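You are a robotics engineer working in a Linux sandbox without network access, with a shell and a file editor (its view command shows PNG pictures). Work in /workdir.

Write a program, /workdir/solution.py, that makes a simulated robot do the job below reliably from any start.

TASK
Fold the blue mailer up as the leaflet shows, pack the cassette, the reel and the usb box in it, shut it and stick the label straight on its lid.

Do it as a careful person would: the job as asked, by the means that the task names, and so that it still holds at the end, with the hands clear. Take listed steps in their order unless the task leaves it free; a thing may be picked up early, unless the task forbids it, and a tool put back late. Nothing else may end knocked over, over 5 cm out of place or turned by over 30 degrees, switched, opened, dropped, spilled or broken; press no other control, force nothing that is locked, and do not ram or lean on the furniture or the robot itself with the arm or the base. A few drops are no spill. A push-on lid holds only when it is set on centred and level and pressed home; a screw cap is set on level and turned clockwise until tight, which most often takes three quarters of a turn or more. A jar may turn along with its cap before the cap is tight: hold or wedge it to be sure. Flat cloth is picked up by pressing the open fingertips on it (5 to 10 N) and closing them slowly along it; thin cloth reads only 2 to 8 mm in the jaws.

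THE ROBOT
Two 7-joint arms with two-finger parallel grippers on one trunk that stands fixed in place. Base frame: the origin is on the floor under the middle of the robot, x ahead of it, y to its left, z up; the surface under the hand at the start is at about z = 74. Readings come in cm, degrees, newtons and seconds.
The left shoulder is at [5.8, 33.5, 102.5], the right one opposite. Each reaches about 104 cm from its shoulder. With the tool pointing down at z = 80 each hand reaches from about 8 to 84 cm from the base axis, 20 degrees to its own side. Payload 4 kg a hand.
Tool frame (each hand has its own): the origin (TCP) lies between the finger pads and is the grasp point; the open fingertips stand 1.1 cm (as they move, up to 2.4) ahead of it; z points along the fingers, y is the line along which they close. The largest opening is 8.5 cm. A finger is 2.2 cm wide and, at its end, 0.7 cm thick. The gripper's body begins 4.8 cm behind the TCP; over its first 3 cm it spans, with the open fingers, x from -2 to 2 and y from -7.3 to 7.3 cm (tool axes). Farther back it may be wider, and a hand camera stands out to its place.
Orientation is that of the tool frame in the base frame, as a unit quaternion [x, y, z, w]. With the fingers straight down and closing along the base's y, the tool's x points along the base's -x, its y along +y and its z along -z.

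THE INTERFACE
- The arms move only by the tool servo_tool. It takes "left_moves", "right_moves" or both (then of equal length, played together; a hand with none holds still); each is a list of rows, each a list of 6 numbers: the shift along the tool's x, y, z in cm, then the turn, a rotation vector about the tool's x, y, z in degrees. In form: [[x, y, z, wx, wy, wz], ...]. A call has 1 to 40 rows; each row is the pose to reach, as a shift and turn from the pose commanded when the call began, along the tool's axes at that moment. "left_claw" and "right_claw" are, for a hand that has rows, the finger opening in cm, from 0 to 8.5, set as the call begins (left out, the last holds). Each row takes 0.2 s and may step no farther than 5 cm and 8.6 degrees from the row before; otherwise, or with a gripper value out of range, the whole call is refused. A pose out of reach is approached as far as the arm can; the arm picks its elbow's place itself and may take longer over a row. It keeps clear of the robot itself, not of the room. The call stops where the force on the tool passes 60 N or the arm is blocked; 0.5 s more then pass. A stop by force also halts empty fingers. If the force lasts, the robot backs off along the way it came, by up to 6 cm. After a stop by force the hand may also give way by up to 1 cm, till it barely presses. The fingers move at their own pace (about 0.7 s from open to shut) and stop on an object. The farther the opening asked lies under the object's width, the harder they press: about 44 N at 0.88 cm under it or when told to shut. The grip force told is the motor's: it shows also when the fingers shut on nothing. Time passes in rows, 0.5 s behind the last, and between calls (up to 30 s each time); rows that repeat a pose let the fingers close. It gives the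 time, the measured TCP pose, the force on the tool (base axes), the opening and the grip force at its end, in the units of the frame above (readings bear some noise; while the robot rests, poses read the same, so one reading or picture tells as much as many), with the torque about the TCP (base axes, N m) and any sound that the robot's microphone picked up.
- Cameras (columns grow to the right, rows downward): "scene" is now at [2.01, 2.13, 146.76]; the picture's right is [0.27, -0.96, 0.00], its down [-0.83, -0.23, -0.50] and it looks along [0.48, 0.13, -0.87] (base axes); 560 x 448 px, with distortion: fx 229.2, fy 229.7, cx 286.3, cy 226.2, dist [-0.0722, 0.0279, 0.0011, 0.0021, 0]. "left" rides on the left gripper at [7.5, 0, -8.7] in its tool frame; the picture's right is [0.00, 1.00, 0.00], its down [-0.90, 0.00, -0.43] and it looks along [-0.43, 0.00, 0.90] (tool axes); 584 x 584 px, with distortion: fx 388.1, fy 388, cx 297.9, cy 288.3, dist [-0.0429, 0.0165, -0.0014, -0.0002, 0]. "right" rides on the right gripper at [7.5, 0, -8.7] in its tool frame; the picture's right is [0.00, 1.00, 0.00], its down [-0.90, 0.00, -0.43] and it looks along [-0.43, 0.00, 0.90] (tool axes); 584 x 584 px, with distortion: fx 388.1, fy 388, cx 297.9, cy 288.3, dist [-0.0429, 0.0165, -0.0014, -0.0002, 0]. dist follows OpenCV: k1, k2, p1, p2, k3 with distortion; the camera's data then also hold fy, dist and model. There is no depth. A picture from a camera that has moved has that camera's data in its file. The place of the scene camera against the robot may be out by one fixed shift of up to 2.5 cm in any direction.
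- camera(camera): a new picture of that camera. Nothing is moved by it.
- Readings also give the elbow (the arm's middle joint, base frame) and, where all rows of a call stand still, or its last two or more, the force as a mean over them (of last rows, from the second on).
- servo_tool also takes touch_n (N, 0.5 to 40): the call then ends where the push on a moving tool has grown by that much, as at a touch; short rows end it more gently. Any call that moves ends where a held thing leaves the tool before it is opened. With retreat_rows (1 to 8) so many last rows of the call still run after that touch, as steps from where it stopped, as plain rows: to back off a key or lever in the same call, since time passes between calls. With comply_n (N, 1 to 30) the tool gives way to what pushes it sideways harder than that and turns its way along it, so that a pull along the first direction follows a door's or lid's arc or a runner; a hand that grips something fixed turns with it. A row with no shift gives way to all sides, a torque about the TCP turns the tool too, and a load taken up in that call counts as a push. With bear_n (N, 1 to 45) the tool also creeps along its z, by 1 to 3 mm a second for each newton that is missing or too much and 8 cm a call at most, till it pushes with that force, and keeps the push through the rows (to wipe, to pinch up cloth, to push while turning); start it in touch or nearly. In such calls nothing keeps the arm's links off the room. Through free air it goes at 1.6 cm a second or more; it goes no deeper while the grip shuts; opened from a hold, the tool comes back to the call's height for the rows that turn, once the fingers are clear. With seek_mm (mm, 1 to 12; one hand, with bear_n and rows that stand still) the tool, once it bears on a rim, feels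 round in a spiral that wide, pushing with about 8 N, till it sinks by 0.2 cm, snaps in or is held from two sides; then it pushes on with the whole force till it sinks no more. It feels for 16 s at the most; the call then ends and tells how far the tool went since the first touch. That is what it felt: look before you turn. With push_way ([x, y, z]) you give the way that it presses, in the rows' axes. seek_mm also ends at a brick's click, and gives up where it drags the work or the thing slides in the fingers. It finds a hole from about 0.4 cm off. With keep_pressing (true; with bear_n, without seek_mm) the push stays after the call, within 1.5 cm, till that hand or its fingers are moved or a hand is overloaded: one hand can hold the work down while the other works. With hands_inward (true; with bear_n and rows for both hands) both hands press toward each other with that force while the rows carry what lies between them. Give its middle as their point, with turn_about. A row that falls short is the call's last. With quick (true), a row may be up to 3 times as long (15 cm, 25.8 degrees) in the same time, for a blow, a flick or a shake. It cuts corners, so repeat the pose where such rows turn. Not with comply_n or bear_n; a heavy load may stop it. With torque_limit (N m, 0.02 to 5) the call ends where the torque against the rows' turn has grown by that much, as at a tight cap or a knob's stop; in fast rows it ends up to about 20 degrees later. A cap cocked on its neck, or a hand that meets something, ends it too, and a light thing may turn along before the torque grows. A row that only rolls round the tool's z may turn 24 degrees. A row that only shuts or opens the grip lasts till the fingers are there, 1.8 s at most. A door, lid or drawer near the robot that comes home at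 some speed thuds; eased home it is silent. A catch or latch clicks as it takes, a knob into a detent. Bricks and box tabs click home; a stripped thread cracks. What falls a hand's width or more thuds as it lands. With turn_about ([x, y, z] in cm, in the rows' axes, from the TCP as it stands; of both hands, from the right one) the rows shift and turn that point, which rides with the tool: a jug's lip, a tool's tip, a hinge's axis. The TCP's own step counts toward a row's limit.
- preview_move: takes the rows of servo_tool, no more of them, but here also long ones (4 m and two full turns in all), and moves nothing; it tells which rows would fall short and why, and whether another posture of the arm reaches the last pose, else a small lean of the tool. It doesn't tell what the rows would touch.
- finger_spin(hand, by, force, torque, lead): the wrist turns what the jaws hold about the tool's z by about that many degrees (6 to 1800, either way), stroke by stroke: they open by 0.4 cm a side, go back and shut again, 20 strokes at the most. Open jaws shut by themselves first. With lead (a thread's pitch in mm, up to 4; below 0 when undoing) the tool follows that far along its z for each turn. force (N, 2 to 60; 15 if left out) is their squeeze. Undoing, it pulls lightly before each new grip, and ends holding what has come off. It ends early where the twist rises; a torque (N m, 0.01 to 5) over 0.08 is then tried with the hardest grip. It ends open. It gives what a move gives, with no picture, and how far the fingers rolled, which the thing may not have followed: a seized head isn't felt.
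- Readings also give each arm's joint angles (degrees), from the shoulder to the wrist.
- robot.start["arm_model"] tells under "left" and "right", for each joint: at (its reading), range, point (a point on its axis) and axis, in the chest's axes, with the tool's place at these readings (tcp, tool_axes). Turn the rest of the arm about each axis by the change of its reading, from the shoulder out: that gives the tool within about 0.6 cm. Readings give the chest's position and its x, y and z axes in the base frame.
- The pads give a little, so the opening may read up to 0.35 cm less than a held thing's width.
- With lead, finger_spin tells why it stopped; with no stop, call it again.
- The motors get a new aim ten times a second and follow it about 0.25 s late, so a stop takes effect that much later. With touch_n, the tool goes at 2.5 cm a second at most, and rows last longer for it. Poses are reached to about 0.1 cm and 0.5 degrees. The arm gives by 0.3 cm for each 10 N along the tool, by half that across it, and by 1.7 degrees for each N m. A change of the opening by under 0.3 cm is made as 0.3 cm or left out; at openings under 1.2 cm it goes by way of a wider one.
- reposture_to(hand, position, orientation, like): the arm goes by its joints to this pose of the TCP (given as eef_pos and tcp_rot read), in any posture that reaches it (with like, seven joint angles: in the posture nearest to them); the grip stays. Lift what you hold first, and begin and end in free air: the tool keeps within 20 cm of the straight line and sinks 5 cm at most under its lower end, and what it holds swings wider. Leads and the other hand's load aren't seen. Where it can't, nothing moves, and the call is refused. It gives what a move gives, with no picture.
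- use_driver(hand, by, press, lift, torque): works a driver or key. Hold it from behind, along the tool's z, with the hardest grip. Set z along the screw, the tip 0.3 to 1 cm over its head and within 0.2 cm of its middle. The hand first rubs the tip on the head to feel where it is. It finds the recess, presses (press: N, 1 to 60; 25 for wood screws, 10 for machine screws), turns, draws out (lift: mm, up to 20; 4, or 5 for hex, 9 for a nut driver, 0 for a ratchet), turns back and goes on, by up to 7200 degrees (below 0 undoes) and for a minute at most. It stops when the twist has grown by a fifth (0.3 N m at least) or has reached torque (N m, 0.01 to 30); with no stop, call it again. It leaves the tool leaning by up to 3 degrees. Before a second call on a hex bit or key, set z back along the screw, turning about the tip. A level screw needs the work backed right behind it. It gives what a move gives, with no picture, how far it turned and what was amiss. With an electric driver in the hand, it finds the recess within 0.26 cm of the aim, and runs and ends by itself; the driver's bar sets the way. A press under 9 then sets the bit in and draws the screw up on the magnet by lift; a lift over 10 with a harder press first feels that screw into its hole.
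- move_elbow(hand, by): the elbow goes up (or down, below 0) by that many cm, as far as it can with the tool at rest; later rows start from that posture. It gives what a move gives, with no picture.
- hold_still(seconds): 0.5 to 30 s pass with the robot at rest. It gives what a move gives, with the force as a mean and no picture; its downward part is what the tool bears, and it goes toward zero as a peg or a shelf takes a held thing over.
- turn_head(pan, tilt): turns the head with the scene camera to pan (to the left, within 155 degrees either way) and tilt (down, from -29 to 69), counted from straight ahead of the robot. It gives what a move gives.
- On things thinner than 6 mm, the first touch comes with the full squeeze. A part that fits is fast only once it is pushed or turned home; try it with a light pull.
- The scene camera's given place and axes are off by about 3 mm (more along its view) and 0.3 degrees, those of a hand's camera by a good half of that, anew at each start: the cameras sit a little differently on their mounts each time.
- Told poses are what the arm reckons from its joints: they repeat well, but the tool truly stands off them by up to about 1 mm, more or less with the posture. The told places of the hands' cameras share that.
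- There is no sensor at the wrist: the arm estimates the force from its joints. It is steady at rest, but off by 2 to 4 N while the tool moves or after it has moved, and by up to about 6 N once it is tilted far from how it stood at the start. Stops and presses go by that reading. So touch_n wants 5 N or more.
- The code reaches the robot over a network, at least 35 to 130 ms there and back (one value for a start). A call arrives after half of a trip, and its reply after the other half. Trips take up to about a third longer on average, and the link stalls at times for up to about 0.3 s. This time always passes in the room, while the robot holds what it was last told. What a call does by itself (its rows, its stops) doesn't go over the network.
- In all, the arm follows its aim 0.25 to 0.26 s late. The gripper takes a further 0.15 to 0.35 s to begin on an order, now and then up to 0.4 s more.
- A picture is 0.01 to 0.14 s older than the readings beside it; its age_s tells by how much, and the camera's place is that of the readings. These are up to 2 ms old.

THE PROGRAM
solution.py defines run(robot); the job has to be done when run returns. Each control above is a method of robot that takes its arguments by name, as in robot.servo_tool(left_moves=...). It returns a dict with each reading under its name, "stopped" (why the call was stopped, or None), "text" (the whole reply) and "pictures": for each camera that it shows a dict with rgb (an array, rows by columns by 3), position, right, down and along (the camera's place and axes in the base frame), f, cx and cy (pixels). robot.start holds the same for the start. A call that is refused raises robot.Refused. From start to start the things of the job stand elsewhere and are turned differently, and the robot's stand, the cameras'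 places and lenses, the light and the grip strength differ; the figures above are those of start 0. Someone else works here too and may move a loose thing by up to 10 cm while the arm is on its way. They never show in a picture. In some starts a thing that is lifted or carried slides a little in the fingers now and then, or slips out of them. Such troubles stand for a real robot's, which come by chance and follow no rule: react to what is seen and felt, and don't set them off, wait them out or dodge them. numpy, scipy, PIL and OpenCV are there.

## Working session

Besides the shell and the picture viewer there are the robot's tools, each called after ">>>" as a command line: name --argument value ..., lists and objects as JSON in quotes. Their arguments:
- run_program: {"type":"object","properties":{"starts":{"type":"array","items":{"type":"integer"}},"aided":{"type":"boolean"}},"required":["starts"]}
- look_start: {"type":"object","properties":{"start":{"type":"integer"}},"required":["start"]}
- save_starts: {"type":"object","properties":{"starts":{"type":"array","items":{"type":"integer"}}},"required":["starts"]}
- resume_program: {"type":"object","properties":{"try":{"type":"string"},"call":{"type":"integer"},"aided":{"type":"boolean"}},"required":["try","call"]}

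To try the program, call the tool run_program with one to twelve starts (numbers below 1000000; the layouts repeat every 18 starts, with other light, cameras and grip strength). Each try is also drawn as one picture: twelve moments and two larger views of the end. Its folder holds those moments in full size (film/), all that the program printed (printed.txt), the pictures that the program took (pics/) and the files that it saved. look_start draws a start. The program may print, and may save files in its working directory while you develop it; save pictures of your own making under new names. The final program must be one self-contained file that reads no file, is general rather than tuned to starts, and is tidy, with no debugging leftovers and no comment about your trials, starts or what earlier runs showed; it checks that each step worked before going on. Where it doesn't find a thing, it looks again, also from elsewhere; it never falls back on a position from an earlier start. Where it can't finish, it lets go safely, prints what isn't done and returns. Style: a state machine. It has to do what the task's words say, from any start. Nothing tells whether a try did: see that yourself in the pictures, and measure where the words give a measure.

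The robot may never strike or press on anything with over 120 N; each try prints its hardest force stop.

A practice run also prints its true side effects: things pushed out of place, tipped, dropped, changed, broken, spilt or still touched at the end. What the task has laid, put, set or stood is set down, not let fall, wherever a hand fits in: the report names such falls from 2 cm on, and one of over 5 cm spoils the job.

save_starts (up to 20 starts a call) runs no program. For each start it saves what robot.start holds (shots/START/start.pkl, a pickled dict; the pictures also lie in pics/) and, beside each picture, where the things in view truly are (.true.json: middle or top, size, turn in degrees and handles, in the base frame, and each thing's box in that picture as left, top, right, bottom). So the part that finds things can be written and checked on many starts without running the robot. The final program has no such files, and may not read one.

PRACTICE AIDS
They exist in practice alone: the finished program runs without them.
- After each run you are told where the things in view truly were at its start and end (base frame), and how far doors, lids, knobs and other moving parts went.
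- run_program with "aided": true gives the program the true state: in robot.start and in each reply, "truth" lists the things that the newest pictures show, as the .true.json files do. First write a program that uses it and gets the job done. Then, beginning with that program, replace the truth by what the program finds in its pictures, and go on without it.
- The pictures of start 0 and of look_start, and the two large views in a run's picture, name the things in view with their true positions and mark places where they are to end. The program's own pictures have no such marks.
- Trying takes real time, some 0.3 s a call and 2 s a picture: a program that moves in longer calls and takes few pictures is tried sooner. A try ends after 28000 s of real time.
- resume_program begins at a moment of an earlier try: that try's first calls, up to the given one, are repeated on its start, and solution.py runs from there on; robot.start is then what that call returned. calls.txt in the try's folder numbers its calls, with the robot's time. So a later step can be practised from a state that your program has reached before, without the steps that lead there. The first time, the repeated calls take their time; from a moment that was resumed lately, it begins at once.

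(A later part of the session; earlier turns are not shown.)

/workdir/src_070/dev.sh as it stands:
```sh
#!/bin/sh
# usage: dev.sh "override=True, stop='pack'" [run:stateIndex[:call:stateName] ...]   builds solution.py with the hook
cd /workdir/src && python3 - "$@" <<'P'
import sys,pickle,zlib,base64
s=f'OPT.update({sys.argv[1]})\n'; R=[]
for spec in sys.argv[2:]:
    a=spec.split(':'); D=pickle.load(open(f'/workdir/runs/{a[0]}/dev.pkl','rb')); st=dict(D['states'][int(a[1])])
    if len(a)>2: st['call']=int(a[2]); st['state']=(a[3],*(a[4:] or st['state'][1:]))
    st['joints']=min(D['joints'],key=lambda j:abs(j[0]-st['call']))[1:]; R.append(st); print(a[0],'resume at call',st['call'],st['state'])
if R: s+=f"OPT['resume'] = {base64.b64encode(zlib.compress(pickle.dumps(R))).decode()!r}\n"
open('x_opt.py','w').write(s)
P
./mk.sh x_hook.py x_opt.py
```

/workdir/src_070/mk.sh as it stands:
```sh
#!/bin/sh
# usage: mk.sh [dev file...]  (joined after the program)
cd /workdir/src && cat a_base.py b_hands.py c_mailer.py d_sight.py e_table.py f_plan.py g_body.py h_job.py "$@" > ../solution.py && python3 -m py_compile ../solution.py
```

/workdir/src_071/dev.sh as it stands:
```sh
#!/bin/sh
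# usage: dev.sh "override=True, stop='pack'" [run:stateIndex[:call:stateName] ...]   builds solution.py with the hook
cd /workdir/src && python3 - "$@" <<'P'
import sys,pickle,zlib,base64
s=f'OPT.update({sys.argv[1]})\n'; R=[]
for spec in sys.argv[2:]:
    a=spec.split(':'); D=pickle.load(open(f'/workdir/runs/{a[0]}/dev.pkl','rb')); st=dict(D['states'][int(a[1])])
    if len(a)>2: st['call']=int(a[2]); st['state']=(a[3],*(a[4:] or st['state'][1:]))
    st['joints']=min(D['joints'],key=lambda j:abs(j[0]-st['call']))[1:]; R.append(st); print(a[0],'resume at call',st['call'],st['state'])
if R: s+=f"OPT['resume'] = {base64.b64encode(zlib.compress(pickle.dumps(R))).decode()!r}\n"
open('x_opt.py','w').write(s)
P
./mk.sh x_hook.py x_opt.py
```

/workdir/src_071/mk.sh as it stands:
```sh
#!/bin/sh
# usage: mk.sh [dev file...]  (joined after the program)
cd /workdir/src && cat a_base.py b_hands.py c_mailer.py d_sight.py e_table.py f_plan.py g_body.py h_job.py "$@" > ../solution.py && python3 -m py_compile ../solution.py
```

```bash
cd /workdir; cat src/e_table.py src/f_plan.py src/c_mailer.py
```

```text
CELL = 0.5
GRID = np.stack(np.meshgrid(np.arange(12, 102, CELL), np.arange(-68, 60, CELL), [TABLE], indexing='ij'), -1)[:, :, 0]


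def disc(radius):
    n = 2 * round(radius / CELL) + 1
    return cv2.getStructuringElement(cv2.MORPH_ELLIPSE, (n, n))


def morph(mask, how, radius):
    return cv2.morphologyEx(mask.astype(np.uint8), how, disc(radius)) > 0


def rectangle(length, width):
    return np.array([(-1, -1), (1, -1), (1, 1), (-1, 1)]) * (length / 2, width / 2)


ITEM_HEIGHT = 1.6
ITEMS = {'usb box': rectangle(8.0, 4.2), 'cassette': rectangle(7.4, 5.2),
         'reel': np.array([2.7 * heading(a)[:2] for a in range(0, 360, 20)])}
# For each item: the mix of colours in which its print stands out, and where on its top that lies.
PRINTS = {'usb box': ((1, -1, 0), lambda x, y: y > 0.9),
          'cassette': ((1, 1, 0), lambda x, y: (abs(x) < 3.1) & (abs(y + 1.1) < 1) | (np.hypot(abs(x) - 1.25, y - 1.15) < 0.7)),
          'reel': ((-1, 0, 0), lambda x, y: abs(np.hypot(x, y) - 1.5) < 0.6)}
SEEN, SURE = 0.4, 0.47
LABEL = rectangle(10.0, 9.1)
LABEL_HEIGHT = 7.5
FEEDER = rectangle(12.0, 14.2) + (0, 2.5)


def edge_map(view, patch, blur):
    """The edges that a view shows on a level patch: their doubled direction, with a length from 0 to 1."""
    soft = cv2.GaussianBlur(np.sqrt(view.plan(view.rgb, patch)), (0, 0), blur)
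    gx, gy = (cv2.Sobel(soft, cv2.CV_32F, *d) * blur for d in ((1, 0), (0, 1)))
    form = np.stack([(gx * gx - gy * gy).sum(2), 2 * (gx * gy).sum(2)], -1)
    size = np.linalg.norm(form, axis=2, keepdims=True) + 1e-6
    seen = cv2.resize(view.shows(patch[::8, ::8]).astype(np.float32), soft.shape[:2])[..., None]
    peak = cv2.dilate(size, np.ones((5, 5), np.uint8))[..., None]
    return form / (peak + 6) * (peak / (peak + 100)) ** 0.25 * seen


def fit_slab(views, outline, thickness, near, reach, yaws):
    """Where about this point of its top face a slab best lies on the views' edges: middle, turn and score."""
    at, out = (np.c_[a, np.zeros(len(a))] for a in along_outline(outline, 0.6))
    size = reach + 3 + np.linalg.norm(outline, axis=1).max()
    span = np.arange(-size, size, 0.1)
    patch = np.stack(np.meshgrid(span, span, [0.0]), -1)[:, :, 0] + near
    middle, yaw = np.zeros(3), 0
    for blur, half, step, turns in ((2.0, reach, 0.3, yaws), (1.0, min(reach, 0.9), 0.1, range(-5, 6)), (1.0, 0.1, 0.033, np.arange(-1, 1.1, 0.25))):
        maps = [edge_map(view, patch, blur) for view in views]
        offsets = np.arange(-half, half + 1e-6, step)
        places = middle + np.stack(np.meshgrid(offsets, offsets, [0.0]), -1).reshape(-1, 3)
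        best = []
        for a in yaw + np.asarray(turns, float):
            R, score = turn(UP, a), 0
            nx, ny, _ = (normals := out @ R.T).T
            for view, edges in zip(views, maps):
                read = lambda points: sample(edges, ((places[:, None] + points)[..., :2] + size) / 0.1)
                along = lambda e: np.maximum(e[..., 0] * (nx * nx - ny * ny) + e[..., 1] * 2 * nx * ny, 0)
                top = at @ R.T
                back = (view.eye - near - middle - top) * thickness / (view.eye[2] - near[2] + thickness)
                rim = top + back * ((back * normals).sum(1, keepdims=True) > 0)
                score += (0.75 * along(read(rim)) + 0.25 * along(read(top)) - 0.5 * along(read(rim + (0.3 + 0.3 * blur) * normals))).mean(1)
            best.append((score.max() / len(views), a, score.argmax()))
        score, yaw, k = max(best)
        middle = places[k]
    return near + middle, yaw, float(score)


def fit_label(view, ground, middle, yaw):
    """Where about this place the label best stands out from its ground, an image of how dark or blue the view is: middle, turn and score."""
    at, out = (np.c_[a, np.zeros(len(a))] for a in along_outline(LABEL, 0.6))

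    def contrast(places, a, margin):
        inner, outer = (view.plan(ground, places[:, None] + (at + k * out) @ turn(UP, a).T) for k in (-margin, margin))
        return (outer - inner).mean(1)
    for margin, reach, turns in (0.45, 4, range(-44, 45, 4)), (0.15, 0.6, range(-5, 6)), (0.06, 0.2, np.arange(-1.5, 1.6, 0.25)):
        steps = np.linspace(-reach, reach, 21)
        places = middle + np.stack(np.meshgrid(steps, steps, [0.0]), -1).reshape(-1, 3)
        scores = np.array([contrast(places, yaw + a, 0.55 if view.camera == 'scene' else margin) for a in turns])
        i, k = np.unravel_index(scores.argmax(), scores.shape)
        middle, yaw = places[k], yaw + turns[i]
    return middle, yaw, float(contrast(middle[None], yaw, 0.5)[0])


def footprint(mailer):
    """Which points of the table the flat blank covers."""
    R, t = mailer.frame()
    return np.any([depth_in(outline, (GRID - t) @ R) > -0.3 for *_, outline in PANELS.values()], 0)


def points_in(outline):
    span = np.arange(-10, 10, 0.2)
    points = np.stack(np.meshgrid(span, span, [0.0]), -1).reshape(-1, 3)
    return points[depth_in(outline, points) > 0.25]


def fit_item(views, name, near, reach):
    """Where about this point an item lies: its middle and turn, and how well the last view shows its outline and print there."""
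    outline, (mix, mark), view = ITEMS[name], PRINTS[name], views[-1]
    middle, yaw, score = fit_slab(views, outline, ITEM_HEIGHT, near, reach, [0] if name == 'reel' else range(0, 180, 6))
    if len(views) > 1:
        score = fit_slab([view], outline, ITEM_HEIGHT, middle, 0.3, [yaw])[2]
    points = points_in(outline)
    top = middle + points @ turn(UP, yaw).T
    tone = view.plan(view.rgb, top) @ mix
    likeness = max(np.mean((tone - tone.mean()) * m) / m.std() for m in (mark(*points.T[:2]), mark(*-points.T[:2]))) / (tone.std() + 0.5)
    return middle, yaw, score + 0.2 * likeness - 0.5 * view.plan(view.blue, top).mean()


def hidden(mailer, eye, top):
    """How much of the ground about this point the mailer hides from an eye."""
    return covered(mailer.frames(), eye, top + 2 * np.c_[ITEMS['reel'], np.zeros(len(ITEMS['reel']))], 0).mean()


class Table:
    """The table's borders and the large things on it, found around the flat blank."""

    def __init__(self, view, mailer):
        blank = footprint(mailer)
        self.around = morph(blank, cv2.MORPH_DILATE, 5) & ~morph(blank, cv2.MORPH_DILATE, 1.5)
        bare, blue, dim = self.colours(view)
        x, y = GRID[..., 0], GRID[..., 1]
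        top = morph(bare, cv2.MORPH_OPEN, 1) | blank
        self.near = x[np.argmax(top[:, abs(y[0] - mailer.y) < 30].mean(1) > 0.5), 0] + 1
        self.right = y[0, np.argmax(top[(x[:, 0] > self.near) & (x[:, 0] < self.near + 40)].mean(0) > 0.5)] + 0.3
        fence = blue & (dim > 0.3) & ~blank
        self.far = x[np.argmax(fence[:, (y[0] > self.right + 2) & (y[0] < self.right + 40)].mean(1) > 0.6), 0] - 0.3
        self.inside = (x > self.near + 1) & (x < self.far - 1.2) & (y > self.right + 0.5)
        taken = morph(morph(morph(~bare & ~(blank & blue) & self.inside, cv2.MORPH_OPEN, 0.5), cv2.MORPH_CLOSE, 1), cv2.MORPH_OPEN, 1)
        _, part, stats, _ = cv2.connectedComponentsWithStats(taken.astype(np.uint8))
        self.large = taken & ((stats[part, 4] * CELL ** 2 > 170) | (stats[part, 0] + stats[part, 2] == len(y[0])))
        label = self.label_place(view)
        if label:
            feeder = depth_in(FEEDER, (GRID - label[0]) @ turn(UP, label[1])) > 0
            self.large |= feeder | (taken & np.isin(part, part[feeder]) & (y > y[feeder].min()))

    def places(self):
        """Where the mailer is best worked on: flat, and once its right side is done."""
        left, x = GRID[self.large][:, 1].min(), min(max(47, self.near + 14.5), self.far - 29.6)
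        y = ramp(x, (44, 47), (-3, -1))
        return Mailer(x, min(y, left - 28.5), -88), Mailer(max(min(47.5, x + 1), self.near + 9.5), min(y, left - 35), -90)

    def colours(self, view, level=GRID, leeway=0.6):
        """Where the view shows bare table, where blue, and how much dimmer than the table it is."""
        tone, blue = np.log(view.plan(view.rgb, level) + 8), view.plan(view.blue, level) > 0.7
        change = np.median(np.log(view.plan(view.rgb, GRID)[self.around] + 8), 0) - tone
        paler, dim = change @ (-1, 1, 0), change[..., 1]
        gap = np.percentile(paler[(paler > 0.04) & (dim < 0.5) & ~blue], 25)
        return (paler < leeway * gap) & (dim < 0.9) & ~blue, blue, dim

    def label_place(self, view):
        """The middle and turn of the label, a white patch with the feeder's dark top behind it, or None."""
        level = GRID + LABEL_HEIGHT * UP
        _, blue, dim = self.colours(view, level)
        paper, dark = (~blue & (dim < 0.35)).astype(np.float32), ((dim > 0.6) & view.shows(level)).astype(np.float32)
        score = cv2.blur(paper, (15, 15)) * np.roll(cv2.blur(dark, (19, 7)), -13, 0)
        score[~self.inside | (GRID[..., 0] > self.far - 20) | (GRID[..., 1] < 10)] = 0
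        fits = []
        for _ in range(3):
            near = level.reshape(-1, 3)[score.argmax()]
            fits.append(fit_label(view, view.dark, near, -90))
            score[np.linalg.norm(level - near, axis=2) < 7] = 0
        middle, yaw, score = max(fits, key=lambda fit: fit[2])
        return (middle, yaw) if score > 0.4 and paper[np.linalg.norm(level - middle, axis=2) < 4].mean() > 0.4 else None

    def spots(self, view, mailer, least):
        """The places on the right hand's side where small things lie, the plainest first."""
        bare, blue, dim = self.colours(view, leeway=0.47)
        odd = (~bare | (dim > 0.7)) & ~morph(morph(blue, cv2.MORPH_OPEN, 1), cv2.MORPH_DILATE, 0.5) & self.inside & (GRID[..., 0] < self.far - 3) & (GRID[..., 1] < 10)
        small = morph(morph(odd, cv2.MORPH_CLOSE, 1.5), cv2.MORPH_OPEN, 1) & ~morph(self.large, cv2.MORPH_DILATE, 2)
        if mailer.folds['back'] > 45:
            small[small] = ~covered(mailer.frames(), view.eye, GRID[small], -1e3)
        mass, spots = cv2.GaussianBlur(small.astype(np.float32), (0, 0), 1.8 / CELL), []
        while mass.max() > least and len(spots) < 7:
            spots.append(GRID.reshape(-1, 3)[mass.argmax()])
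            mass[np.linalg.norm(GRID - spots[-1], axis=2) < 5.5] = 0
        return spots


def blank_gaps(zones=()):
    """For points in the mailer's frame, on a grid 0.25 cm fine: how far they lie outside the flat blank and these zones."""
    free = np.ones((480, 480), np.uint8)
    for outline in [panel[3] for panel in PANELS.values()] + list(zones):
        cv2.fillPoly(free, [np.round(outline * 4 + 240).astype(np.int32)], 0)
    return (cv2.distanceTransform(free, cv2.DIST_L2, 5) - cv2.distanceTransform(1 - free, cv2.DIST_L2, 5)) / 4


PIVOT = vec(0, 5.5, 0)
NOOK = vec(15.1, 7.05, 0)
NOOKS = [NOOK * (a, b, 1) for a in (-1, 1) for b in (-1, 1)]
SWEPT = blank_gaps([rectangle(4, 4.4) + nook[:2] for nook in NOOKS])
WORKED = blank_gaps([rectangle(66, 8.5) + (0, 0.75), rectangle(36, 20), rectangle(17, 9) + (15, 25), rectangle(18, 6) + (0, -14)])
AROUND_BOX = rectangle(37, 20) + (0, 2)


def gaps(shape, path, points):
    """How near each point comes to the blank along a path, given as rows of the pivot's x and y and the yaw."""
    a = np.radians(path[:, 2:])
    dx, dy = points[:, 0] - path[:, :1], points[:, 1] - path[:, 1:2]
    local = np.stack([np.cos(a) * dx + np.sin(a) * dy, np.cos(a) * dy - np.sin(a) * dx], -1) + PIVOT[:2]
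    i, j = np.moveaxis(np.clip(np.round(local * 4).astype(int) + 240, 0, 479), -1, 0)
    return shape[j, i].min(0)


def work_gaps(places, points):
    """How far points lie from where the hands work, on the flat blank at the first place and on the box at the second."""
    R, t = places[1].frame()
    return np.minimum(gaps(WORKED, pivot_of(places[0])[None], points), -depth_in(AROUND_BOX, (points[:, :2] - t[:2]) @ R[:2, :2]))


def pivot_of(mailer):
    return vec(*mailer.point(*PIVOT)[:2], mailer.yaw)


def mailer_at(pivot):
    return Mailer(*(pivot[:2] - (turn(UP, pivot[2]) @ PIVOT)[:2]), pivot[2])


def rim_of(name, middle, yaw):
    """Points along an item's border as it lies on the table."""
    return along_outline(ITEMS[name], 1.0)[0] @ turn(UP, yaw)[:2, :2].T + middle[:2]


def best_fits(fits):
    """For each item the best of these fits (name, middle, turn, score) that does not lie on a better one of another item."""
    best = {}
    for name, middle, yaw, score in sorted(fits, key=lambda fit: -fit[3]):
        body = middle + points_in(ITEMS[name]) @ turn(UP, yaw).T
        if score > SEEN and name not in best and all(depth_in(ITEMS[n], (body - m) @ turn(UP, a)).max() < 0.4 for n, (m, a, _) in best.items()):
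            best[name] = middle, yaw, score
    return best


def rides(mailer, middle):
    """Whether an item lies on the middle of the flat blank, where it goes along with it."""
    R, t = mailer.frame()
    return depth_in(rectangle(10, 32) + (0, 8), (middle - t) @ R) > 0


def stroke(path):
    """The nook for the right hand (the left takes the opposite one) with which the hands get farthest along a path, and how far."""
    best = 0, NOOK
    c, s = np.cos(np.radians(path[:, 2])), np.sin(np.radians(path[:, 2]))
    for nook in NOOKS:
        good, ys = True, []
        for hand, side in SIDE.items():
            X, Y, _ = side * nook - PIVOT
            x, y = path[:, 0] + c * X - s * Y, path[:, 1] + s * X + c * Y
            span = np.array([5.8 - x, -33.5 * side - y])
            camera = wrap(path[:, 2] - 90 * side * np.sign(nook[1]), 90 * side)
            good &= (abs(np.hypot(*span) - 49.2) < 22.3) & (twist(hand, span, camera) < 178) & (abs(camera - 90 * side) < 118)
            ys.append(y)
        good &= ys[0] - ys[1] > 8
        best = max(best, (int(np.argmin(np.r_[good, False])), nook), key=lambda pair: pair[0])
    return best


def plan_slide(mailer, goal, table, items):
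    """A path that shifts, turns and shifts the flat blank to the goal, and the items that lie in its way."""
    start, end = pivot_of(mailer), pivot_of(goal)
    fence = np.c_[np.full(80, table.far), table.right + np.arange(80)]
    fixed = np.vstack([GRID[table.large & ~morph(table.large, cv2.MORPH_ERODE, 0.5)][::2, :2], fence])
    room = np.minimum(gaps(SWEPT, np.array([start, end]), fixed) - 0.3, 1.0)
    spots = [start[:2], end[:2]] + [(x, y) for x in np.arange(table.near + 16, table.far - 20, 2) for y in np.arange(table.right + 18, 12, 2)]
    angle = wrap(end[2] - start[2])
    plans = []
    for spot in spots:
        for by in [angle] + [angle - math.copysign(360, angle)] * int(abs(angle) > 100):
            corners = [start, vec(*spot, start[2]), vec(*spot, start[2] + by), vec(*end[:2], start[2] + by)]
            legs = [np.linspace(a, b, math.ceil(np.linalg.norm((b - a) * (1, 1, 0.4)) / 1.2) + 1)[1:] for a, b in zip(corners, corners[1:])]
            path = np.vstack([start, *legs])
            done = strokes = 0
            while done < len(path) - 1 and strokes < 4:
                done, strokes = done + max(stroke(path[done:])[0] - 1, 0), strokes + 1
            if done == len(path) - 1:
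                hit = [name for name, item in items.items() if gaps(SWEPT, path, rim_of(name, *item)).min() < 0.8 and not rides(mailer, item[0])]
                plans.append((len(path) + 15 * strokes + 25 * len(hit) + 300 * (room - gaps(SWEPT, path, fixed)).clip(0).max(), path, hit))
    if not plans:
        raise Failed('no way was found to turn the blank')
    return min(plans, key=lambda plan: plan[0])[1:]


def parking_places(name, path, places, table, items):
    """The middles and turns with which an item lies out of the way of this path, the best first: those clear of the work too."""
    points, blank = GRID[table.inside], mailer_at(path[0])
    room = np.min([gaps(SWEPT, path[::2], points), points[:, 1] - table.right + 0.3]
                  + [-depth_in(ITEMS[n], (points - middle) @ turn(UP, yaw)) - 1.2 for n, (middle, yaw) in items.items() if n != name], 0)
    both, found = np.zeros((*GRID.shape[:2], 2), np.float32), []
    both[table.inside] = np.c_[room, work_gaps(places, points) + 0.3].clip(max=2)
    for yaw in 0, 90:
        size = np.ceil(abs(ITEMS[name] @ turn(UP, yaw)[:2, :2].T).max(0) / CELL).astype(int)
        free, work = np.moveaxis(cv2.erode(both, np.ones(2 * size - 1, np.uint8)), -1, 0)
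        good = (free >= 1) & (GRID[..., 0] < table.far - 6) & (GRID[..., 1] < places[0].y)
        score = np.minimum(free, work) - 0.02 * np.linalg.norm(GRID - items[name][0], axis=2)
        found += [(s, middle + ITEM_HEIGHT * UP, yaw) for s, middle in zip(score[good], GRID[good])]
    found = [place[1:] for place in sorted(found, key=lambda place: -place[0])[:6000:3]]
    aboard = [blank.point(0, y, ITEM_HEIGHT + CARD) for y in (0, 10, 20)] if len(path) > 1 else []
    return found + [(p, yaw) for p in aboard for yaw in (0, 90) if all(np.linalg.norm(p - middle) > 9 for middle, _ in items.values())]


def clearance(pose, opening, solids):
    """The least gap between a gripper and solids given as (middle, yaw, half sizes)."""
    balls = gripper_balls(pose, opening)
    gap = lambda middle, yaw, half: np.linalg.norm((abs((balls[:, :3] - middle) @ turn(UP, yaw)) - half).clip(0), axis=1)
    return min((gap(*solid) - balls[:, 3]).min() for solid in solids) + 0.6


def item_width(name):
    return float(np.ptp(ITEMS[name][:, 1]))


def holding(middle, yaw, pitch, roll, name):
    """The pose for the fingers on an item's long sides, with the camera at this yaw and the wrist pitched toward it."""
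    R = turn(UP, yaw) @ tool(pitch, roll, 0)
    low = vec(middle[0], middle[1], middle[2] - ITEM_HEIGHT + 0.3 + 1.1 * abs(R[2, 0]) + 3 * abs(R[2, 1]))
    return low - tip_length(item_width(name)) * R[:, 2], R


def grasp_fault(name, middle, grasp, solids):
    """How badly the right hand gets at an item with this camera yaw, pitch and roll: under 20 where it can."""
    camera, pitch, roll = grasp
    p, R = holding(middle, *grasp, name)
    span = arm_span('right', (p, R))
    gap = min(clearance((p - up * R[:, 2], R), item_width(name) + 1.8, solids) for up in (0, 4, 8))
    wound = max(0, -60 - camera, twist('right', span, camera) - 182)
    return 80 * max(0, 0.5 - gap) + 20 * max(0, abs(np.linalg.norm(span) - 49) - 22) + 2 * wound + abs(roll) + 0.3 * pitch + 0.02 * abs(camera - 150)


def best_grasp(name, middle, yaw, solids, pitches=(4, 11, 18, 25), rolls=(0, -7, 7), worst=30):
    """The camera's yaw, the pitch and the roll with which the right hand best takes an item, or None."""
    cameras = range(-30, 210, 30) if name == 'reel' else (wrap(yaw, 70), wrap(yaw + 180, 70))
    grasps = [(camera, pitch, roll) for camera in cameras for pitch in pitches for roll in rolls]
    fault, grasp = min((grasp_fault(name, middle, grasp, solids), grasp) for grasp in grasps)
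    return grasp if fault < worst else None


def drag_plan(name, middle, yaw, table, solids):
    """The pose with the shut fingers on an item's top, and the least shift that takes it to where they get round it."""
    def fault(R):
        pose = middle - R @ corner(R, -UP), R
        return 10 * max(0, 1.5 - clearance(pose, 0, solids)) + max(0, np.linalg.norm(arm_span('right', pose)) - 70) + 5 * R[2, 2]

    def free(shift):
        way = np.vstack([rim_of(name, middle + k * shift, yaw) for k in (0.3, 0.6, 1)])
        inside = lambda at, angle, half: depth_in(rectangle(*2 * half[:2]), (way - at[:2]) @ turn(UP, angle)[:2, :2]).max()
        return (way.min(0) > (table.near, table.right)).all() and max(inside(*solid) for solid in solids if solid[0][2] < TABLE + 2) < 0
    R = min((tool(-x, -y, camera) for x in (0, 15, 30) for y in (-15, 0, 15, 30) for camera in (90, 120, 150)), key=fault)
    for shift in (far * heading(a) for far in (3, 5, 7, 10) for a in (180, 210, 150, 240, 120, 270, 90, 315, 45, 0)):
        if free(shift) and best_grasp(name, middle + 0.7 * shift, yaw, solids, worst=15):
            return (middle - R @ corner(R, -UP), R), shift
    raise Failed(f'the {name} lies out of the fingers\' reach')


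LABEL_AT = vec(2.0, 0, 6.65)


def label_grip(middle, yaw, skew, roll=0.0, out=0.0):
    """The right hand's pose, from the side, with its fingertips on the near right corner of a label that lies so."""
    L = turn(UP, yaw)
    R = L @ turn((1, 0, 0), roll) @ turn(UP, skew) @ tool(80, 0, -90)
    return middle + L @ vec(3.6, -3.85, 0) - (tip_length(0) + out) * R[:, 2], R


CARD = 0.3


def mailer_panels():
    """The blank as name: (parent, point on the crease, its axis, outline). X runs along the box, Y toward the lid."""
    def strip(x, y0, y1):
        return [(-x, y0), (x, y0), (x, y1), (-x, y1)]
    tuck = [(7.8, 23.06), (7.8, 26.6), (7.5, 27.75), (6.65, 28.6), (5.5, 28.9)]
    panels = {'base': (None, (0, 5.65), (-1, 0), strip(9.32, -5.65, 5.65)),
              'front': ('base', (0, -5.65), (-1, 0), strip(9.1, -12.12, -5.65)),
              'back': ('base', (0, 5.65), (1, 0), strip(9.1, 5.65, 12.14)),
              'lid': ('back', (0, 12.14), (1, 0), strip(8.18, 12.14, 23.06)),
              'tuck': ('lid', (0, 23.06), (1, 0), tuck + [(-x, y) for x, y in tuck[::-1]])}
    ear = [(9.0, 6.0), (14.2, 6.0), (14.2, 10.35), (11.7, 11.75), (9.0, 11.9)]
    sides = {'outer': ('base', [(9.32, -5.8), (15.83, -5.8), (15.83, 5.8), (9.32, 5.8)]),
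             'top': ('outer', [(15.83, -5.35), (16.5, -5.35), (16.5, 5.35), (15.83, 5.35)]),
             'inner': ('top', [(16.5, -5.33), (22.7, -5.05), (22.7, 5.05), (16.5, 5.33)]),
             'back ear': ('back', ear),
             'front ear': ('front', [(x, -y) for x, y in ear]),
             'wing': ('lid', [(8.18, 12.3), (9.6, 12.7), (11.0, 13.65), (12.4, 15.1), (13.75, 17.05), (13.75, 20.4), (8.18, 22.35)])}
    for hand, s in SIDE.items():
        for name, (parent, outline) in sides.items():
            panels[f'{hand} {name}'] = (f'{hand} {parent}' if parent in sides else parent, (s * outline[0][0], 0), (0, -s),
                                        [(s * x, y) for x, y in outline])
    return {name: (parent, vec(*at, CARD / 2), vec(*axis, 0), np.array(outline, float))
            for name, (parent, at, axis, outline) in panels.items()}


PANELS = mailer_panels()


class Mailer:
    """Where the mailer lies and how far each crease is folded."""

    def __init__(self, x, y, yaw, folds=None):
        self.x, self.y, self.yaw = x, y, yaw
        self.folds = {name: 0.0 for name in PANELS}
        self.folds.update(folds or {})
        self.known = None

    def folded(self, folds):
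        return Mailer(self.x, self.y, self.yaw, {**self.folds, **folds})

    def frames(self):
        """For each panel, the axes and origin that take a point of the flat blank to where the panel now has it."""
        if self.known is None:
            done = {None: (turn(UP, self.yaw), vec(self.x, self.y, TABLE))}
            for name, (parent, at, axis, _) in PANELS.items():
                (R0, t0), R = done[parent], turn(axis, self.folds[name])
                done[name] = R0 @ R, t0 + R0 @ (at - R @ at)
            self.known = tuple(map(np.array, zip(*list(done.values())[1:])))
        return self.known

    def frame(self, panel='base'):
        return tuple(part[list(PANELS).index(panel)] for part in self.frames())

    def point(self, x, y, z=0.0, panel='base'):
        R, t = self.frame(panel)
        return R @ vec(x, y, z) + t

    def tool(self, lean_x, lean_y, camera=-90):
        return turn(UP, self.yaw) @ tool(lean_x, lean_y, camera)

    def tip_at(self, x, y, z, R, opening=0.0):
        """The pose with the lowest point of the fingertips at this place of the mailer's frame."""
        return self.point(x, y, z) - R @ corner(R, -UP, opening), R

    def way(self, x, y, z=0.0):
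        return turn(UP, self.yaw) @ vec(x, y, z)

    def face_push(self, panel, x, y, R, gap=0.0, tip=None):
        """The pose in which the fingertips touch the panel's outer face at this point of the blank."""
        if tip is None:
            tip = corner(R, self.frame(panel)[0][:, 2])
        return self.point(x, y, -gap, panel) - R @ tip, R

    def edge_push(self, panel, x, y, along, R, overlap, gap=0.0, opening=0.0):
        """The pose in which the panel's edge lies on the side of the shut fingers, this far up from their tips.

        Where the tips would then pass through the panel, they touch its face instead."""
        P = self.frame(panel)[0]
        edge, inward, z = self.point(x, y, 0, panel), P[:, 2], R[:, 2]
        outward = P @ vec(along[1], -along[0], 0)
        toward = unit(np.cross(P @ vec(*along, 0), z))
        toward *= np.sign(toward @ (inward - outward))
        depth = z @ inward
        if depth > 0:
            z, toward = unit(z - depth * inward), inward
        p = edge + overlap * z - gap * toward - R @ corner(R, toward, opening)
        sunk = TABLE - 0.05 - (p + R @ corner(R, -UP, opening))[2]
        return p + max(sunk, 0) / R[2, 2] * R[:, 2], R
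```

```bash
cd /workdir; sed -n 1,75p src/d_sight.py; cat dev/pics.py; ls runs | tail -14; ls runs/073_start212/pics | grep -v json | sed -n 40,90p | tr '\n' ' '
```

```text
class View:
    """One picture, with its camera and the balls that stand for the arms at that moment."""

    def __init__(self, camera, picture, balls, trims):
        self.camera, self.balls, self.trims = camera, balls, trims
        self.rgb = cv2.GaussianBlur(picture['rgb'].astype(np.float32), (0, 0), 0.6)
        red, blue = self.rgb[..., 0], self.rgb[..., 2]
        self.blue = np.clip(((blue - red) / (blue + red + 25) - 0.15) / 0.2, 0, 1)
        self.dark = -np.log(self.rgb.mean(2) + 25)
        self.told = vec(*picture['position'])
        self.axes = np.array([picture['right'], picture['down'], picture['along']], float).T
        self.focal = vec(picture['f'], picture.get('fy', picture['f']))
        self.middle = vec(picture['cx'], picture['cy'])
        self.dist = picture.get('dist', [0] * 5)

    @property
    def eye(self):
        return self.told + self.axes @ self.trims[self.camera][:3]

    def rays(self, points):
        d = (points - self.eye) @ (self.axes @ turn(self.trims[self.camera][3:6], 1))
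        return np.clip(d[..., :2] / np.maximum(d[..., 2:], 0.1), -2, 2)

    def pixels(self, points):
        x, y = np.moveaxis(self.rays(points), -1, 0)
        k1, k2, p1, p2, k3 = self.dist
        r = x * x + y * y
        bent = np.stack([x * k + 2 * p1 * x * y + p2 * (r + 2 * x * x), y * k + p1 * (r + 2 * y * y) + 2 * p2 * x * y], -1)
        return bent * self.focal + self.middle

    def shows(self, points):
        """Which points lie in the picture with no part of the robot before them."""
        uv = self.pixels(points)
        inside = ((uv > 5) & (uv < vec(*self.blue.shape[::-1]) - 6)).all(-1)
        if self.camera != 'scene':
            inside &= self.rays(points)[..., 1] < 0.06
        d, c = points - self.eye, self.balls[:, :3] - self.eye
        length = np.linalg.norm(d, axis=-1, keepdims=True)
        along = d / length @ c.T
        nearest = np.clip(along, 0, length)
        return inside & ((c * c).sum(1) - 2 * along * nearest + nearest ** 2 > self.balls[:, 3] ** 2).all(-1)

    def plan(self, image, grid):
        """The image as it falls on these points."""
        return sample(image, self.pixels(grid))


def sample(image, uv):
    if not uv.size:
        return np.zeros(uv.shape[:-1] + image.shape[2:])
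    flat = uv.reshape(-1, uv.shape[-2], 2).astype(np.float32)
    parts = [cv2.remap(image, flat[k:k + 30000], None, cv2.INTER_LINEAR) for k in range(0, len(flat), 30000)]
    return np.concatenate(parts).reshape(uv.shape[:-1] + image.shape[2:])


def along_outline(outline, spacing):
    """Evenly spread points of a convex outline and the outward normals there."""
    points, normals = [], []
    for a, b in zip(outline, np.roll(outline, -1, 0)):
        n = max(1, round(np.linalg.norm(b - a) / spacing))
        normal = unit((b[1] - a[1], a[0] - b[0]))
        points += [a + (b - a) * (k + 0.5) / n for k in range(n)]
        normals += [normal * np.sign(normal @ (a - outline.mean(0)))] * n
    return np.array(points), np.array(normals)


def depth_in(outline, points):
    """How far points lie inside a convex outline (below 0: outside)."""
    at, normals = along_outline(outline, 1e3)
    return ((at * normals).sum(1) - points[..., :2] @ normals.T).min(-1)


import sys,cv2,glob,numpy as np
run=glob.glob(f'/workdir/runs/{sys.argv[1]}*')[0]; ims=[]
W=int(sys.argv[2])
for a in sys.argv[3:]:
    fs=sorted(glob.glob(f'{run}/pics/{int(a):03d}_*.png')) if a.isdigit() else sorted(glob.glob(f'{run}/{a}'))
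    for f in fs:
        im=cv2.imread(f); im=cv2.resize(im,(W,W*7//8)); cv2.putText(im,f.split('/')[-1][:-4],(5,20),0,0.6,(0,0,255),2); ims.append(im)
n=max(1,1500//W)
while len(ims)%n: ims.append(ims[0]*0)
cv2.imwrite('/workdir/pics/s.png',np.vstack([np.hstack(ims[i:i+n]) for i in range(0,len(ims),n)]))
072_start210
072_start211
073_start212
073_start213
073_start214
073_start215
073_start216
073_start217
073_start218
073_start219
073_start220
073_start221
073_start222
073_start223
142_right.png 145_right.png 147_right.png 153_scene.png 155_right.png 157_right.png 159_right.png 167_scene.png 170_right.png 172_right.png 175_right.png 180_scene.png 182_right.png 184_right.png 186_right.png 193_scene.png 196_right.png 198_right.png 201_right.png 206_scene.png 208_right.png 210_right.png 212_right.png 220_scene.png 223_right.png 225_right.png 227_right.png 233_scene.png 235_right.png 237_right.png 239_right.png 245_scene.png 248_right.png 250_right.png 252_right.png 258_scene.png 260_right.png 262_right.png 264_right.png 272_scene.png 275_right.png 277_right.png 279_right.png 285_scene.png 287_right.png 289_right.png 291_right.png 297_scene.png 300_right.png 302_right.png 304_right.png 
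```

```bash
cd /workdir; cat src/fake2.py; cat dev.sh mk.sh; cat src/x_hook.py | head -110
```

```text
"""Runs the whole state machine on a kinematic stand-in: python3 fake2.py LAYOUT [state names to report]"""
import sys, pickle, runpy, types, inspect, numpy as np
sys.path.insert(0,'/workdir/src')
from fake import *
import os; ENV=os.environ.get('ENV')
class Fake2(Fake):
    def __init__(s,G,n):
        L=pickle.load(open('/workdir/dev/layouts.pkl','rb'))[n]; Fake.__init__(s,G,n,G['Mailer'](*L['M'])); s.L=L; T=L['T']; s.grip={'left':0,'right':0}
        s.items={k:(np.array([*T[k]['centre'][:2],T[k]['centre'][2]+.8]),T[k]['yaw']) for k in G['ITEMS']}; s.quiet=False
        s.leaf=T.get('leaflet') or dict(centre={6:[73,55,87],7:[78,50,87]}[n],yaw=-90)
    def reply(s):
        r=Fake.reply(s)
        for h in s.arm: r[h+'_elbow']=s.arm[h].fk(s.q[h])[2][3]; r[h+'_grip_force']=20
        for h in s.arm:
            if s.w[h]==0.3: r[h+'_gripper_width']=0.9
            if round(s.w[h],2) in (3.7,4.7,4.9,4.82): r[h+'_gripper_width']+=0.5
        r['text']='heard: click'; return r
    def note(s,k,v):
        if ENV and not (k[1] in ('FENCE','FEEDER','LEAFLET','UNREACHED','near','far','joint','pole','table','reel','usb box','cassette') or (s.M.folds['lid']>80 and k[0]!='hands' and s.pose['right'][0][1]>s.M.y)): return
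        Fake.note(s,k,v)
    def turn_head(s,**k): return {}
    def reposture_to(s,hand,position,orientation,like):
        s.pose[hand]=np.array(position),Rot.from_quat(orientation).as_matrix(); s.q[hand]=s.arm[hand].ik(*s.pose[hand],np.radians(like))[0]; return s.reply()
    def extra(s,h,W,names):
        G=s.G; t=s.L['table']; T=s.L['T']; out={}
        def box(c,yaw,half): d=abs((W-c)@G['turn'](G['UP'],yaw))-half; return np.linalg.norm(d.clip(0),axis=1)+np.minimum(d.max(1),0)
        out['FENCE']=box(np.array([t['far']+1,t['right']+100,74]),0,np.array([1,100,11.3]))
        out['FEEDER']=box(np.array(T['label feeder']['centre']),T['label feeder']['yaw'],np.array([6,5.9,3.75]))
        P=(W-[*s.leaf['centre'][:2],74])@G['turn'](G['UP'],s.leaf['yaw']); u=unit([11.65,27.5]); a=(P[:,1]+9.65)*u[0]+P[:,2]*u[1]; n=(P[:,1]+9.65)*u[1]-P[:,2]*u[0]
        d=abs(np.c_[P[:,0],a-15,n-1.5])-[21,15,1.5]; out['LEAFLET']=np.linalg.norm(d.clip(0),axis=1)+np.minimum(d.max(1),0)
        for k,(m,yaw) in s.job.items.items(): out[k]=box(m-[0,0,.8],yaw,np.array([*G['ITEMS'][k].max(0),.8]))+(0.8 if k=='reel' else 0)
        for k,d in out.items(): i=d.argmin(); s.note((h,k,names[i].replace('pad','tip')),d[i])
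def main(n,only):
    G=runpy.run_path('/workdir/solution.py')['Job'].survey.__globals__; f=Fake2(G,n); Mailer=G['Mailer']; Job=G['Job']; Hands=G['Hands']
    for name in('tip_at','face_push','edge_push'):
        def wrapf(fn):
            def g(self,*a,**k):
                r=fn(self,*a,**k); f.states[tuple(np.round(r[0],2))]=self; return r
            return g
        setattr(Mailer,name,wrapf(getattr(Mailer,name)))
    old=Hands.pushing
    def pushing(self,hand,pose,force):
        r=old(self,hand,pose,force); f.give[hand][tuple(np.round(r[0],2))]=r[0]-pose[0]; return r
    Hands.pushing=pushing; Hands.load=lambda self,h: -12*unit(self.aim[h][0]*[1,1,0]*0+[f.job.mailer.x,f.job.mailer.y,0]-self.aim[h][0]*[1,1,0])
    def press(self,hand,pose,way,force): self.go(hand,self.pushing(hand,pose,force*way)); return pose[0]
    Hands.press=press
    move=Hands.move
    def moved(self,*a,**k):
        fr=[x for x in inspect.stack(0) if x.function in Job.__dict__]; name=fr[0].function if fr else '?'
        f.check=not only or any(x.function in only for x in fr)
        r=move(self,*a,**k)
        sub=[x for x in inspect.stack(0) if x.function in G['Worker'].__dict__]
        if f.check: f.report(f"{name}{'>'+sub[-1].function if sub else ''}:{fr[0].lineno if fr else ''}")
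        f.log={}; return r
    Hands.move=moved
    def survey(self):
        f.job=self; self.go_home(); self.mailer=f.M; t=G['Table'].__new__(G['Table']); t.__dict__.update(f.L['table']); self.table=t; t.label_place=lambda v:t.label if self.skew is None else None; self.places=t.places(); return self.arrange,
    def find_items(self):
        f.items.update(self.items); self.go_home(); self.items={k:v for k,v in f.items.items() if k not in self.packed}; self.scene=1
    Job.label_on_lid=lambda self,h:(np.zeros(3),0); Job.label_on_feeder=lambda self,m,y:(m,y); Job.holds_label=lambda self:self.skew is not None and not self.laid
    Job.survey=survey; Job.find_items=find_items; Job.view=lambda self,c:types.SimpleNamespace(dark=0); Job.with_scene=lambda self,v,t:[v]; G['fit_label']=lambda v,g,m,yaw:(m,yaw,1)
    def find(views,guess,changed,fixed): f.M=guess.folded({**changed,'base':0}); return f.M
    slide=Job.slide
    def slid(self,path):
        old=self.mailer; f.items.update(self.items); slide(self,path); M=self.mailer
        f.items={k:((M.point(*((m-old.point(0,0))@old.frame()[0])),y+M.yaw-old.yaw) if G['rides'](old,m) else (m,y)) for k,(m,y) in f.items.items()}
    Job.slide=slid
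    look=Job.look
    def looked(self): f.M=self.mailer.folded({**self.expected,'base':0}); look(self)
    Job.look=looked; G['find_mailer']=find
    G['fit_item']=lambda views,name,near,reach:(*f.job.items[name],1)
    G['fit_slab']=lambda views,o,th,near,reach,yaws:(near,float(np.median(yaws)),0 if reach==0.6 else 1)
    run=G.get('real_run',G['run']); run(f); print('time',round(f.t))
if __name__=='__main__':
    for n in sys.argv[1].split(','): print('LAYOUT',n); main(int(n),sys.argv[2:])


# ---- development hook: logs, truth comparison, resume
import pickle, zlib, base64, sys, time, traceback
OPT = dict(override=False, stop=None, resume=None, fails=2, watch=())
NAMES = {'back wall': 'back', 'front wall': 'front', 'tuck flap': 'tuck'}
for _h in SIDE:
    NAMES.update({f'{_h} outer wall': f'{_h} outer', f'{_h} wall top': f'{_h} top', f'{_h} inner wall': f'{_h} inner', f'{_h} lid wing': f'{_h} wing'})
PIV = {'back': (0, 5.65), 'front': (0, -5.65), 'left outer': (-9.32, 0), 'right outer': (9.32, 0)}
def short(n): return ''.join(w[0] for w in n.split()).upper() if ' ' in n else n
def true_mailer(T, old):
    m = T['blue mailer']; src = [(0, 0)]; dst = [m['centre'][:2]]
    for n, q in PIV.items():
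        if n in T: src.append(q); dst.append(T[n]['pivot'][:2])
    src = np.array(src, float); dst = np.array(dst, float)
    s = src - src.mean(0); d = dst - dst.mean(0); a0 = math.radians(m['yaw'])
    a = math.degrees(math.atan2((s[:, 0] * d[:, 1] - s[:, 1] * d[:, 0]).sum() + 60 * math.sin(a0), (s * d).sum() + 60 * math.cos(a0)))
    c = dst.mean(0) - turn(UP, a)[:2, :2] @ src.mean(0)
    return Mailer(c[0], c[1], wrap(a, old.yaw), {**old.folds, **{n: t['now'] for n, t in T.items() if n in PANELS and 'now' in t}})
class Spy:
    def __init__(s, robot, first):
        s.robot, s.start, s.Refused, s.n, s.servo, s.T, s.when, s.lines, s.t, s.job = robot, robot.start, robot.Refused, first, first, {}, {}, [], 0, None
    def log(s, *a): s.lines.append(' '.join(map(str, a)))
    def fresh(s, since): return {k: v for k, v in s.T.items() if s.when[k] >= since}
    def __getattr__(s, name):
        def call(**k):
            f = sys._getframe(1); chain = []
            while f:
                if f.f_code.co_name in Job.__dict__ or f.f_code.co_name in Worker.__dict__: chain.append(f'{f.f_code.co_name}:{f.f_lineno}')
                f = f.f_back
            s.n += 1
            try: r = getattr(s.robot, name)(**k)
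            except s.Refused as e: s.log(' ', s.n, name, 'REFUSED', e); raise
            was = {**s.T, **s.shown}
            for t in r.get('truth') or []:
                n = t['name'].replace('blue mailer ', ''); n = NAMES.get(n, n); s.T[n] = t; s.when[n] = s.n
            if name != 'camera' and 'left_eef_pos' in r:
                s.servo, s.t = s.n, r['time_s']; j = lambda v, d=0: ','.join(f'{x:.{d}f}' for x in v)
                hs = [h for h in SIDE if h + '_moves' in k or np.linalg.norm(r[h + '_wrist_force']) > 8 or k.get('hand') == h]
                ch = ' '.join(f"{short(n)}={t['now']:.{int(n in OPT['watch'])}f}" for n, t in s.T.items() if 'now' in t and n in was and abs(t['now'] - was[n]['now']) > (0.05 if n in OPT['watch'] else 1.5))
                s.shown = {n: t if f'{short(n)}=' in ch or n not in was else was[n] for n, t in s.T.items() if 'now' in t}
                ch += ''.join(f" {short(n)}@{j(t['centre'], 1)},{t.get('yaw')}t{t.get('tilt')}" for n, t in s.T.items() if n not in PANELS and 'centre' in t and n in was
                              and (np.linalg.norm(vec(*t['centre']) - was[n]['centre']) > 0.25 or abs(t.get('yaw', 0) - was[n].get('yaw', 0)) > 1.5))
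                s.log(' ', s.n, f'{s.t:.0f}s', '<'.join(chain[:2]), ' '.join(f"{h[0]}[{j(r[h + '_eef_pos'], 1)}]F[{j(r[h + '_wrist_force'])}]w{r[h + '_gripper_width']:.2f}g{r[h + '_grip_force']:.0f}" + (f"T[{j(r[h + '_torque'], 2)}]" if OPT['watch'] else '') for h in hs),
                      '|', ch, r['stopped'] or '', ' '.join(re.findall('heard.*|.*out of reach.*', r['text']))[:150])
                s.joints.append((s.n, r['left_joint angles'], r['right_joint angles']))
            return r
        return call
real_run = run
def run(robot):
    res = OPT['resume'] and min(pickle.loads(zlib.decompress(base64.b64decode(OPT['resume']))), key=lambda r: abs(vec(*r['joints']) - [robot.start[h + '_joint angles'] for h in SIDE]).sum())
    spy = Spy(robot, res['call'] if res else 0); spy.joints = []; spy.shown = {}; spy.fails = 0; looks, states, G = [], [], globals()
    view0, find0, init0, items0 = Worker.view, G['find_mailer'], Worker.__init__, Worker.find_items
    def init(self, robot):
        init0(self, robot); spy.job = self
    def view(self, camera):
        v = view0(self, camera); v.call = spy.n; looks.append(dict(kind='view', call=spy.n, camera=camera, balls=v.balls, trims={k: t.copy() for k, t in self.trims.items()}, by=sys._getframe(1).f_code.co_name, T=spy.fresh(spy.n))); return v
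    def find(views, before, changed, fixed):
        t0 = time.process_time(); err = None
        try: M = find0(views, before, changed, fixed)
        except Failed as e: M, err = before.folded(changed), e
        T = spy.fresh(views[0].call); pack = lambda m: (m.x, m.y, m.yaw, dict(m.folds))
        rec = dict(kind='look', calls=[v.call for v in views], guess=pack(before), changed=dict(changed), fixed=set(fixed), found=pack(M), T=T, state=states[-1]['state'] if states else None); looks.append(rec)
        line = f'LOOK {views[0].call} {M.x:.1f},{M.y:.1f},{M.yaw:.1f} ' + ' '.join(f'{short(n)}={a:.0f}' for n, a in M.folds.items() if abs(a) > 0.6 and n not in fixed) + f' cpu{time.process_time() - t0:.1f} {err or ""}'
        if 'blue mailer' in T:
            W = true_mailer(T, M); rec['true'] = pack(W)
            bad = {n: W.folds[n] - M.folds[n] for n in PANELS if abs(W.folds[n] - M.folds[n]) > 2.5 and n not in fixed}
            line += f' || off {W.x - M.x:.2f},{W.y - M.y:.2f},{W.yaw - M.yaw:.1f} ' + ' '.join(f'{short(n)}{d:+.0f}' for n, d in bad.items())
            if err or max(abs(W.x - M.x), abs(W.y - M.y), abs(W.yaw - M.yaw) / 4) > 0.4 or any(abs(d) > 10 for d in bad.values()):
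                line += ' BAD'
                if OPT['override']: M, err = W, None
        spy.log(line)
        if err: raise err
        return M
    def find_items(self):
        n0 = spy.n; items0(self); T = spy.fresh(n0)
        spy.log('ITEMS', *[f"{short(n)}:{m[0]:.1f},{m[1]:.1f},{a:.0f}" + (f"(off {T[n]['centre'][0] - m[0]:.1f},{T[n]['centre'][1] - m[1]:.1f},{wrap(T[n]['yaw'] - a, 0, 180) * (n != 'reel'):.0f})" if n in T else '') for n, (m, a) in self.items.items()])
    Worker.__init__, Worker.view, G['find_mailer'], Worker.find_items = init, view, find, find_items
    def save():
        open('log.txt', 'w').write('\n'.join(spy.lines) + '\n'); pickle.dump(dict(looks=looks, states=states, joints=spy.joints, T=spy.T), open('dev.pkl', 'wb'))
    def traced(name, fn):
        def step(self, *args):
            if res and not states:
                self.trims.update(res['trims']); self.mailer = Mailer(*res['mailer']); self.table = Table.__new__(Table); self.table.__dict__.update(pickle.loads(zlib.decompress(res['table'])))
                self.places = self.table.places(); self.__dict__.update(res['rest']); states.append(res)
                self.scene = self.view('scene') if res['state'][0] in ('arrange', 'pack') else None
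                return (getattr(self, res['state'][0]), *res['state'][1:])
            M = self.mailer; raw = args; args = tuple(a for a in args if isinstance(a, str))
            states.append(dict(call=spy.servo, state=(name, *args), trims={k: t.copy() for k, t in self.trims.items()}, mailer=M and (M.x, M.y, M.yaw, dict(M.folds)), table=self.table and zlib.compress(pickle.dumps(self.table.__dict__)),
                               rest=pickle.loads(pickle.dumps({k: v for k, v in self.__dict__.items() if k not in ('hands', 'trims', 'mailer', 'table', 'places', 'scene')}))))
            spy.log('STATE', len(states) - 1, name, *args, f'call {spy.servo} t {spy.t:.0f}'); save()
            if len(states) > OPT.get('states', 999): return None
            if OPT['stop'] and ' '.join((name, *args)).startswith(OPT['stop']): return None
            try: return fn(self, *raw)
            except (Failed, robot.Refused) as e:
                spy.log('FAILED', e); spy.fails += 1
                if spy.fails > OPT['fails']: print(e); return None
                raise
        step.__doc__ = fn.__doc__; step.__name__ = name
        return step
    for name, fn in list(Job.__dict__.items()):
        if callable(fn) and fn.__doc__ and fn.__doc__[0].islower(): setattr(Job, name, traced(name, fn))
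    try: real_run(spy)
    except Exception: spy.log(traceback.format_exc()); print(traceback.format_exc()[-400:])
    finally: save()cat: dev.sh: No such file or directory
cat: mk.sh: No such file or directory
```

```bash
cd /workdir; ls; ls src; cat src/mk.sh src/dev.sh; python3 dev/pics.py 073_start212 490 $(ls runs/073_start212/pics | grep png | sed -n 8,19p | cut -c1-3)
```

```text
__pycache__
dev
pics
runs
shots
solution.py
src
src_047
src_061
src_067
src_069
src_070
src_071
start0
a_base.py
b_hands.py
c_mailer.py
d_sight.py
dev.sh
e_table.py
f_plan.py
fake.py
fake2.py
g_body.py
h_job.py
mk.sh
old
p1.py
sub.py
x_dev.py
x_hook.py
x_opt.py
#!/bin/sh
# usage: mk.sh [dev file...]  (joined after the program)
cd /workdir/src && cat a_base.py b_hands.py c_mailer.py d_sight.py e_table.py f_plan.py g_body.py h_job.py "$@" > ../solution.py && python3 -m py_compile ../solution.py
#!/bin/sh
# usage: dev.sh "override=True, stop='pack'" [run:stateIndex[:call:stateName] ...]   builds solution.py with the hook
cd /workdir/src && python3 - "$@" <<'P'
import sys,pickle,zlib,base64
s=f'OPT.update({sys.argv[1]})\n'; R=[]
for spec in sys.argv[2:]:
    a=spec.split(':'); D=pickle.load(open(f'/workdir/runs/{a[0]}/dev.pkl','rb')); st=dict(D['states'][int(a[1])])
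    if len(a)>2: st['call']=int(a[2]); st['state']=(a[3],*(a[4:] or st['state'][1:]))
    st['joints']=min(D['joints'],key=lambda j:abs(j[0]-st['call']))[1:]; R.append(st); print(a[0],'resume at call',st['call'],st['state'])
if R: s+=f"OPT['resume'] = {base64.b64encode(zlib.compress(pickle.dumps(R))).decode()!r}\n"
open('x_opt.py','w').write(s)
P
./mk.sh x_hook.py x_opt.py
```

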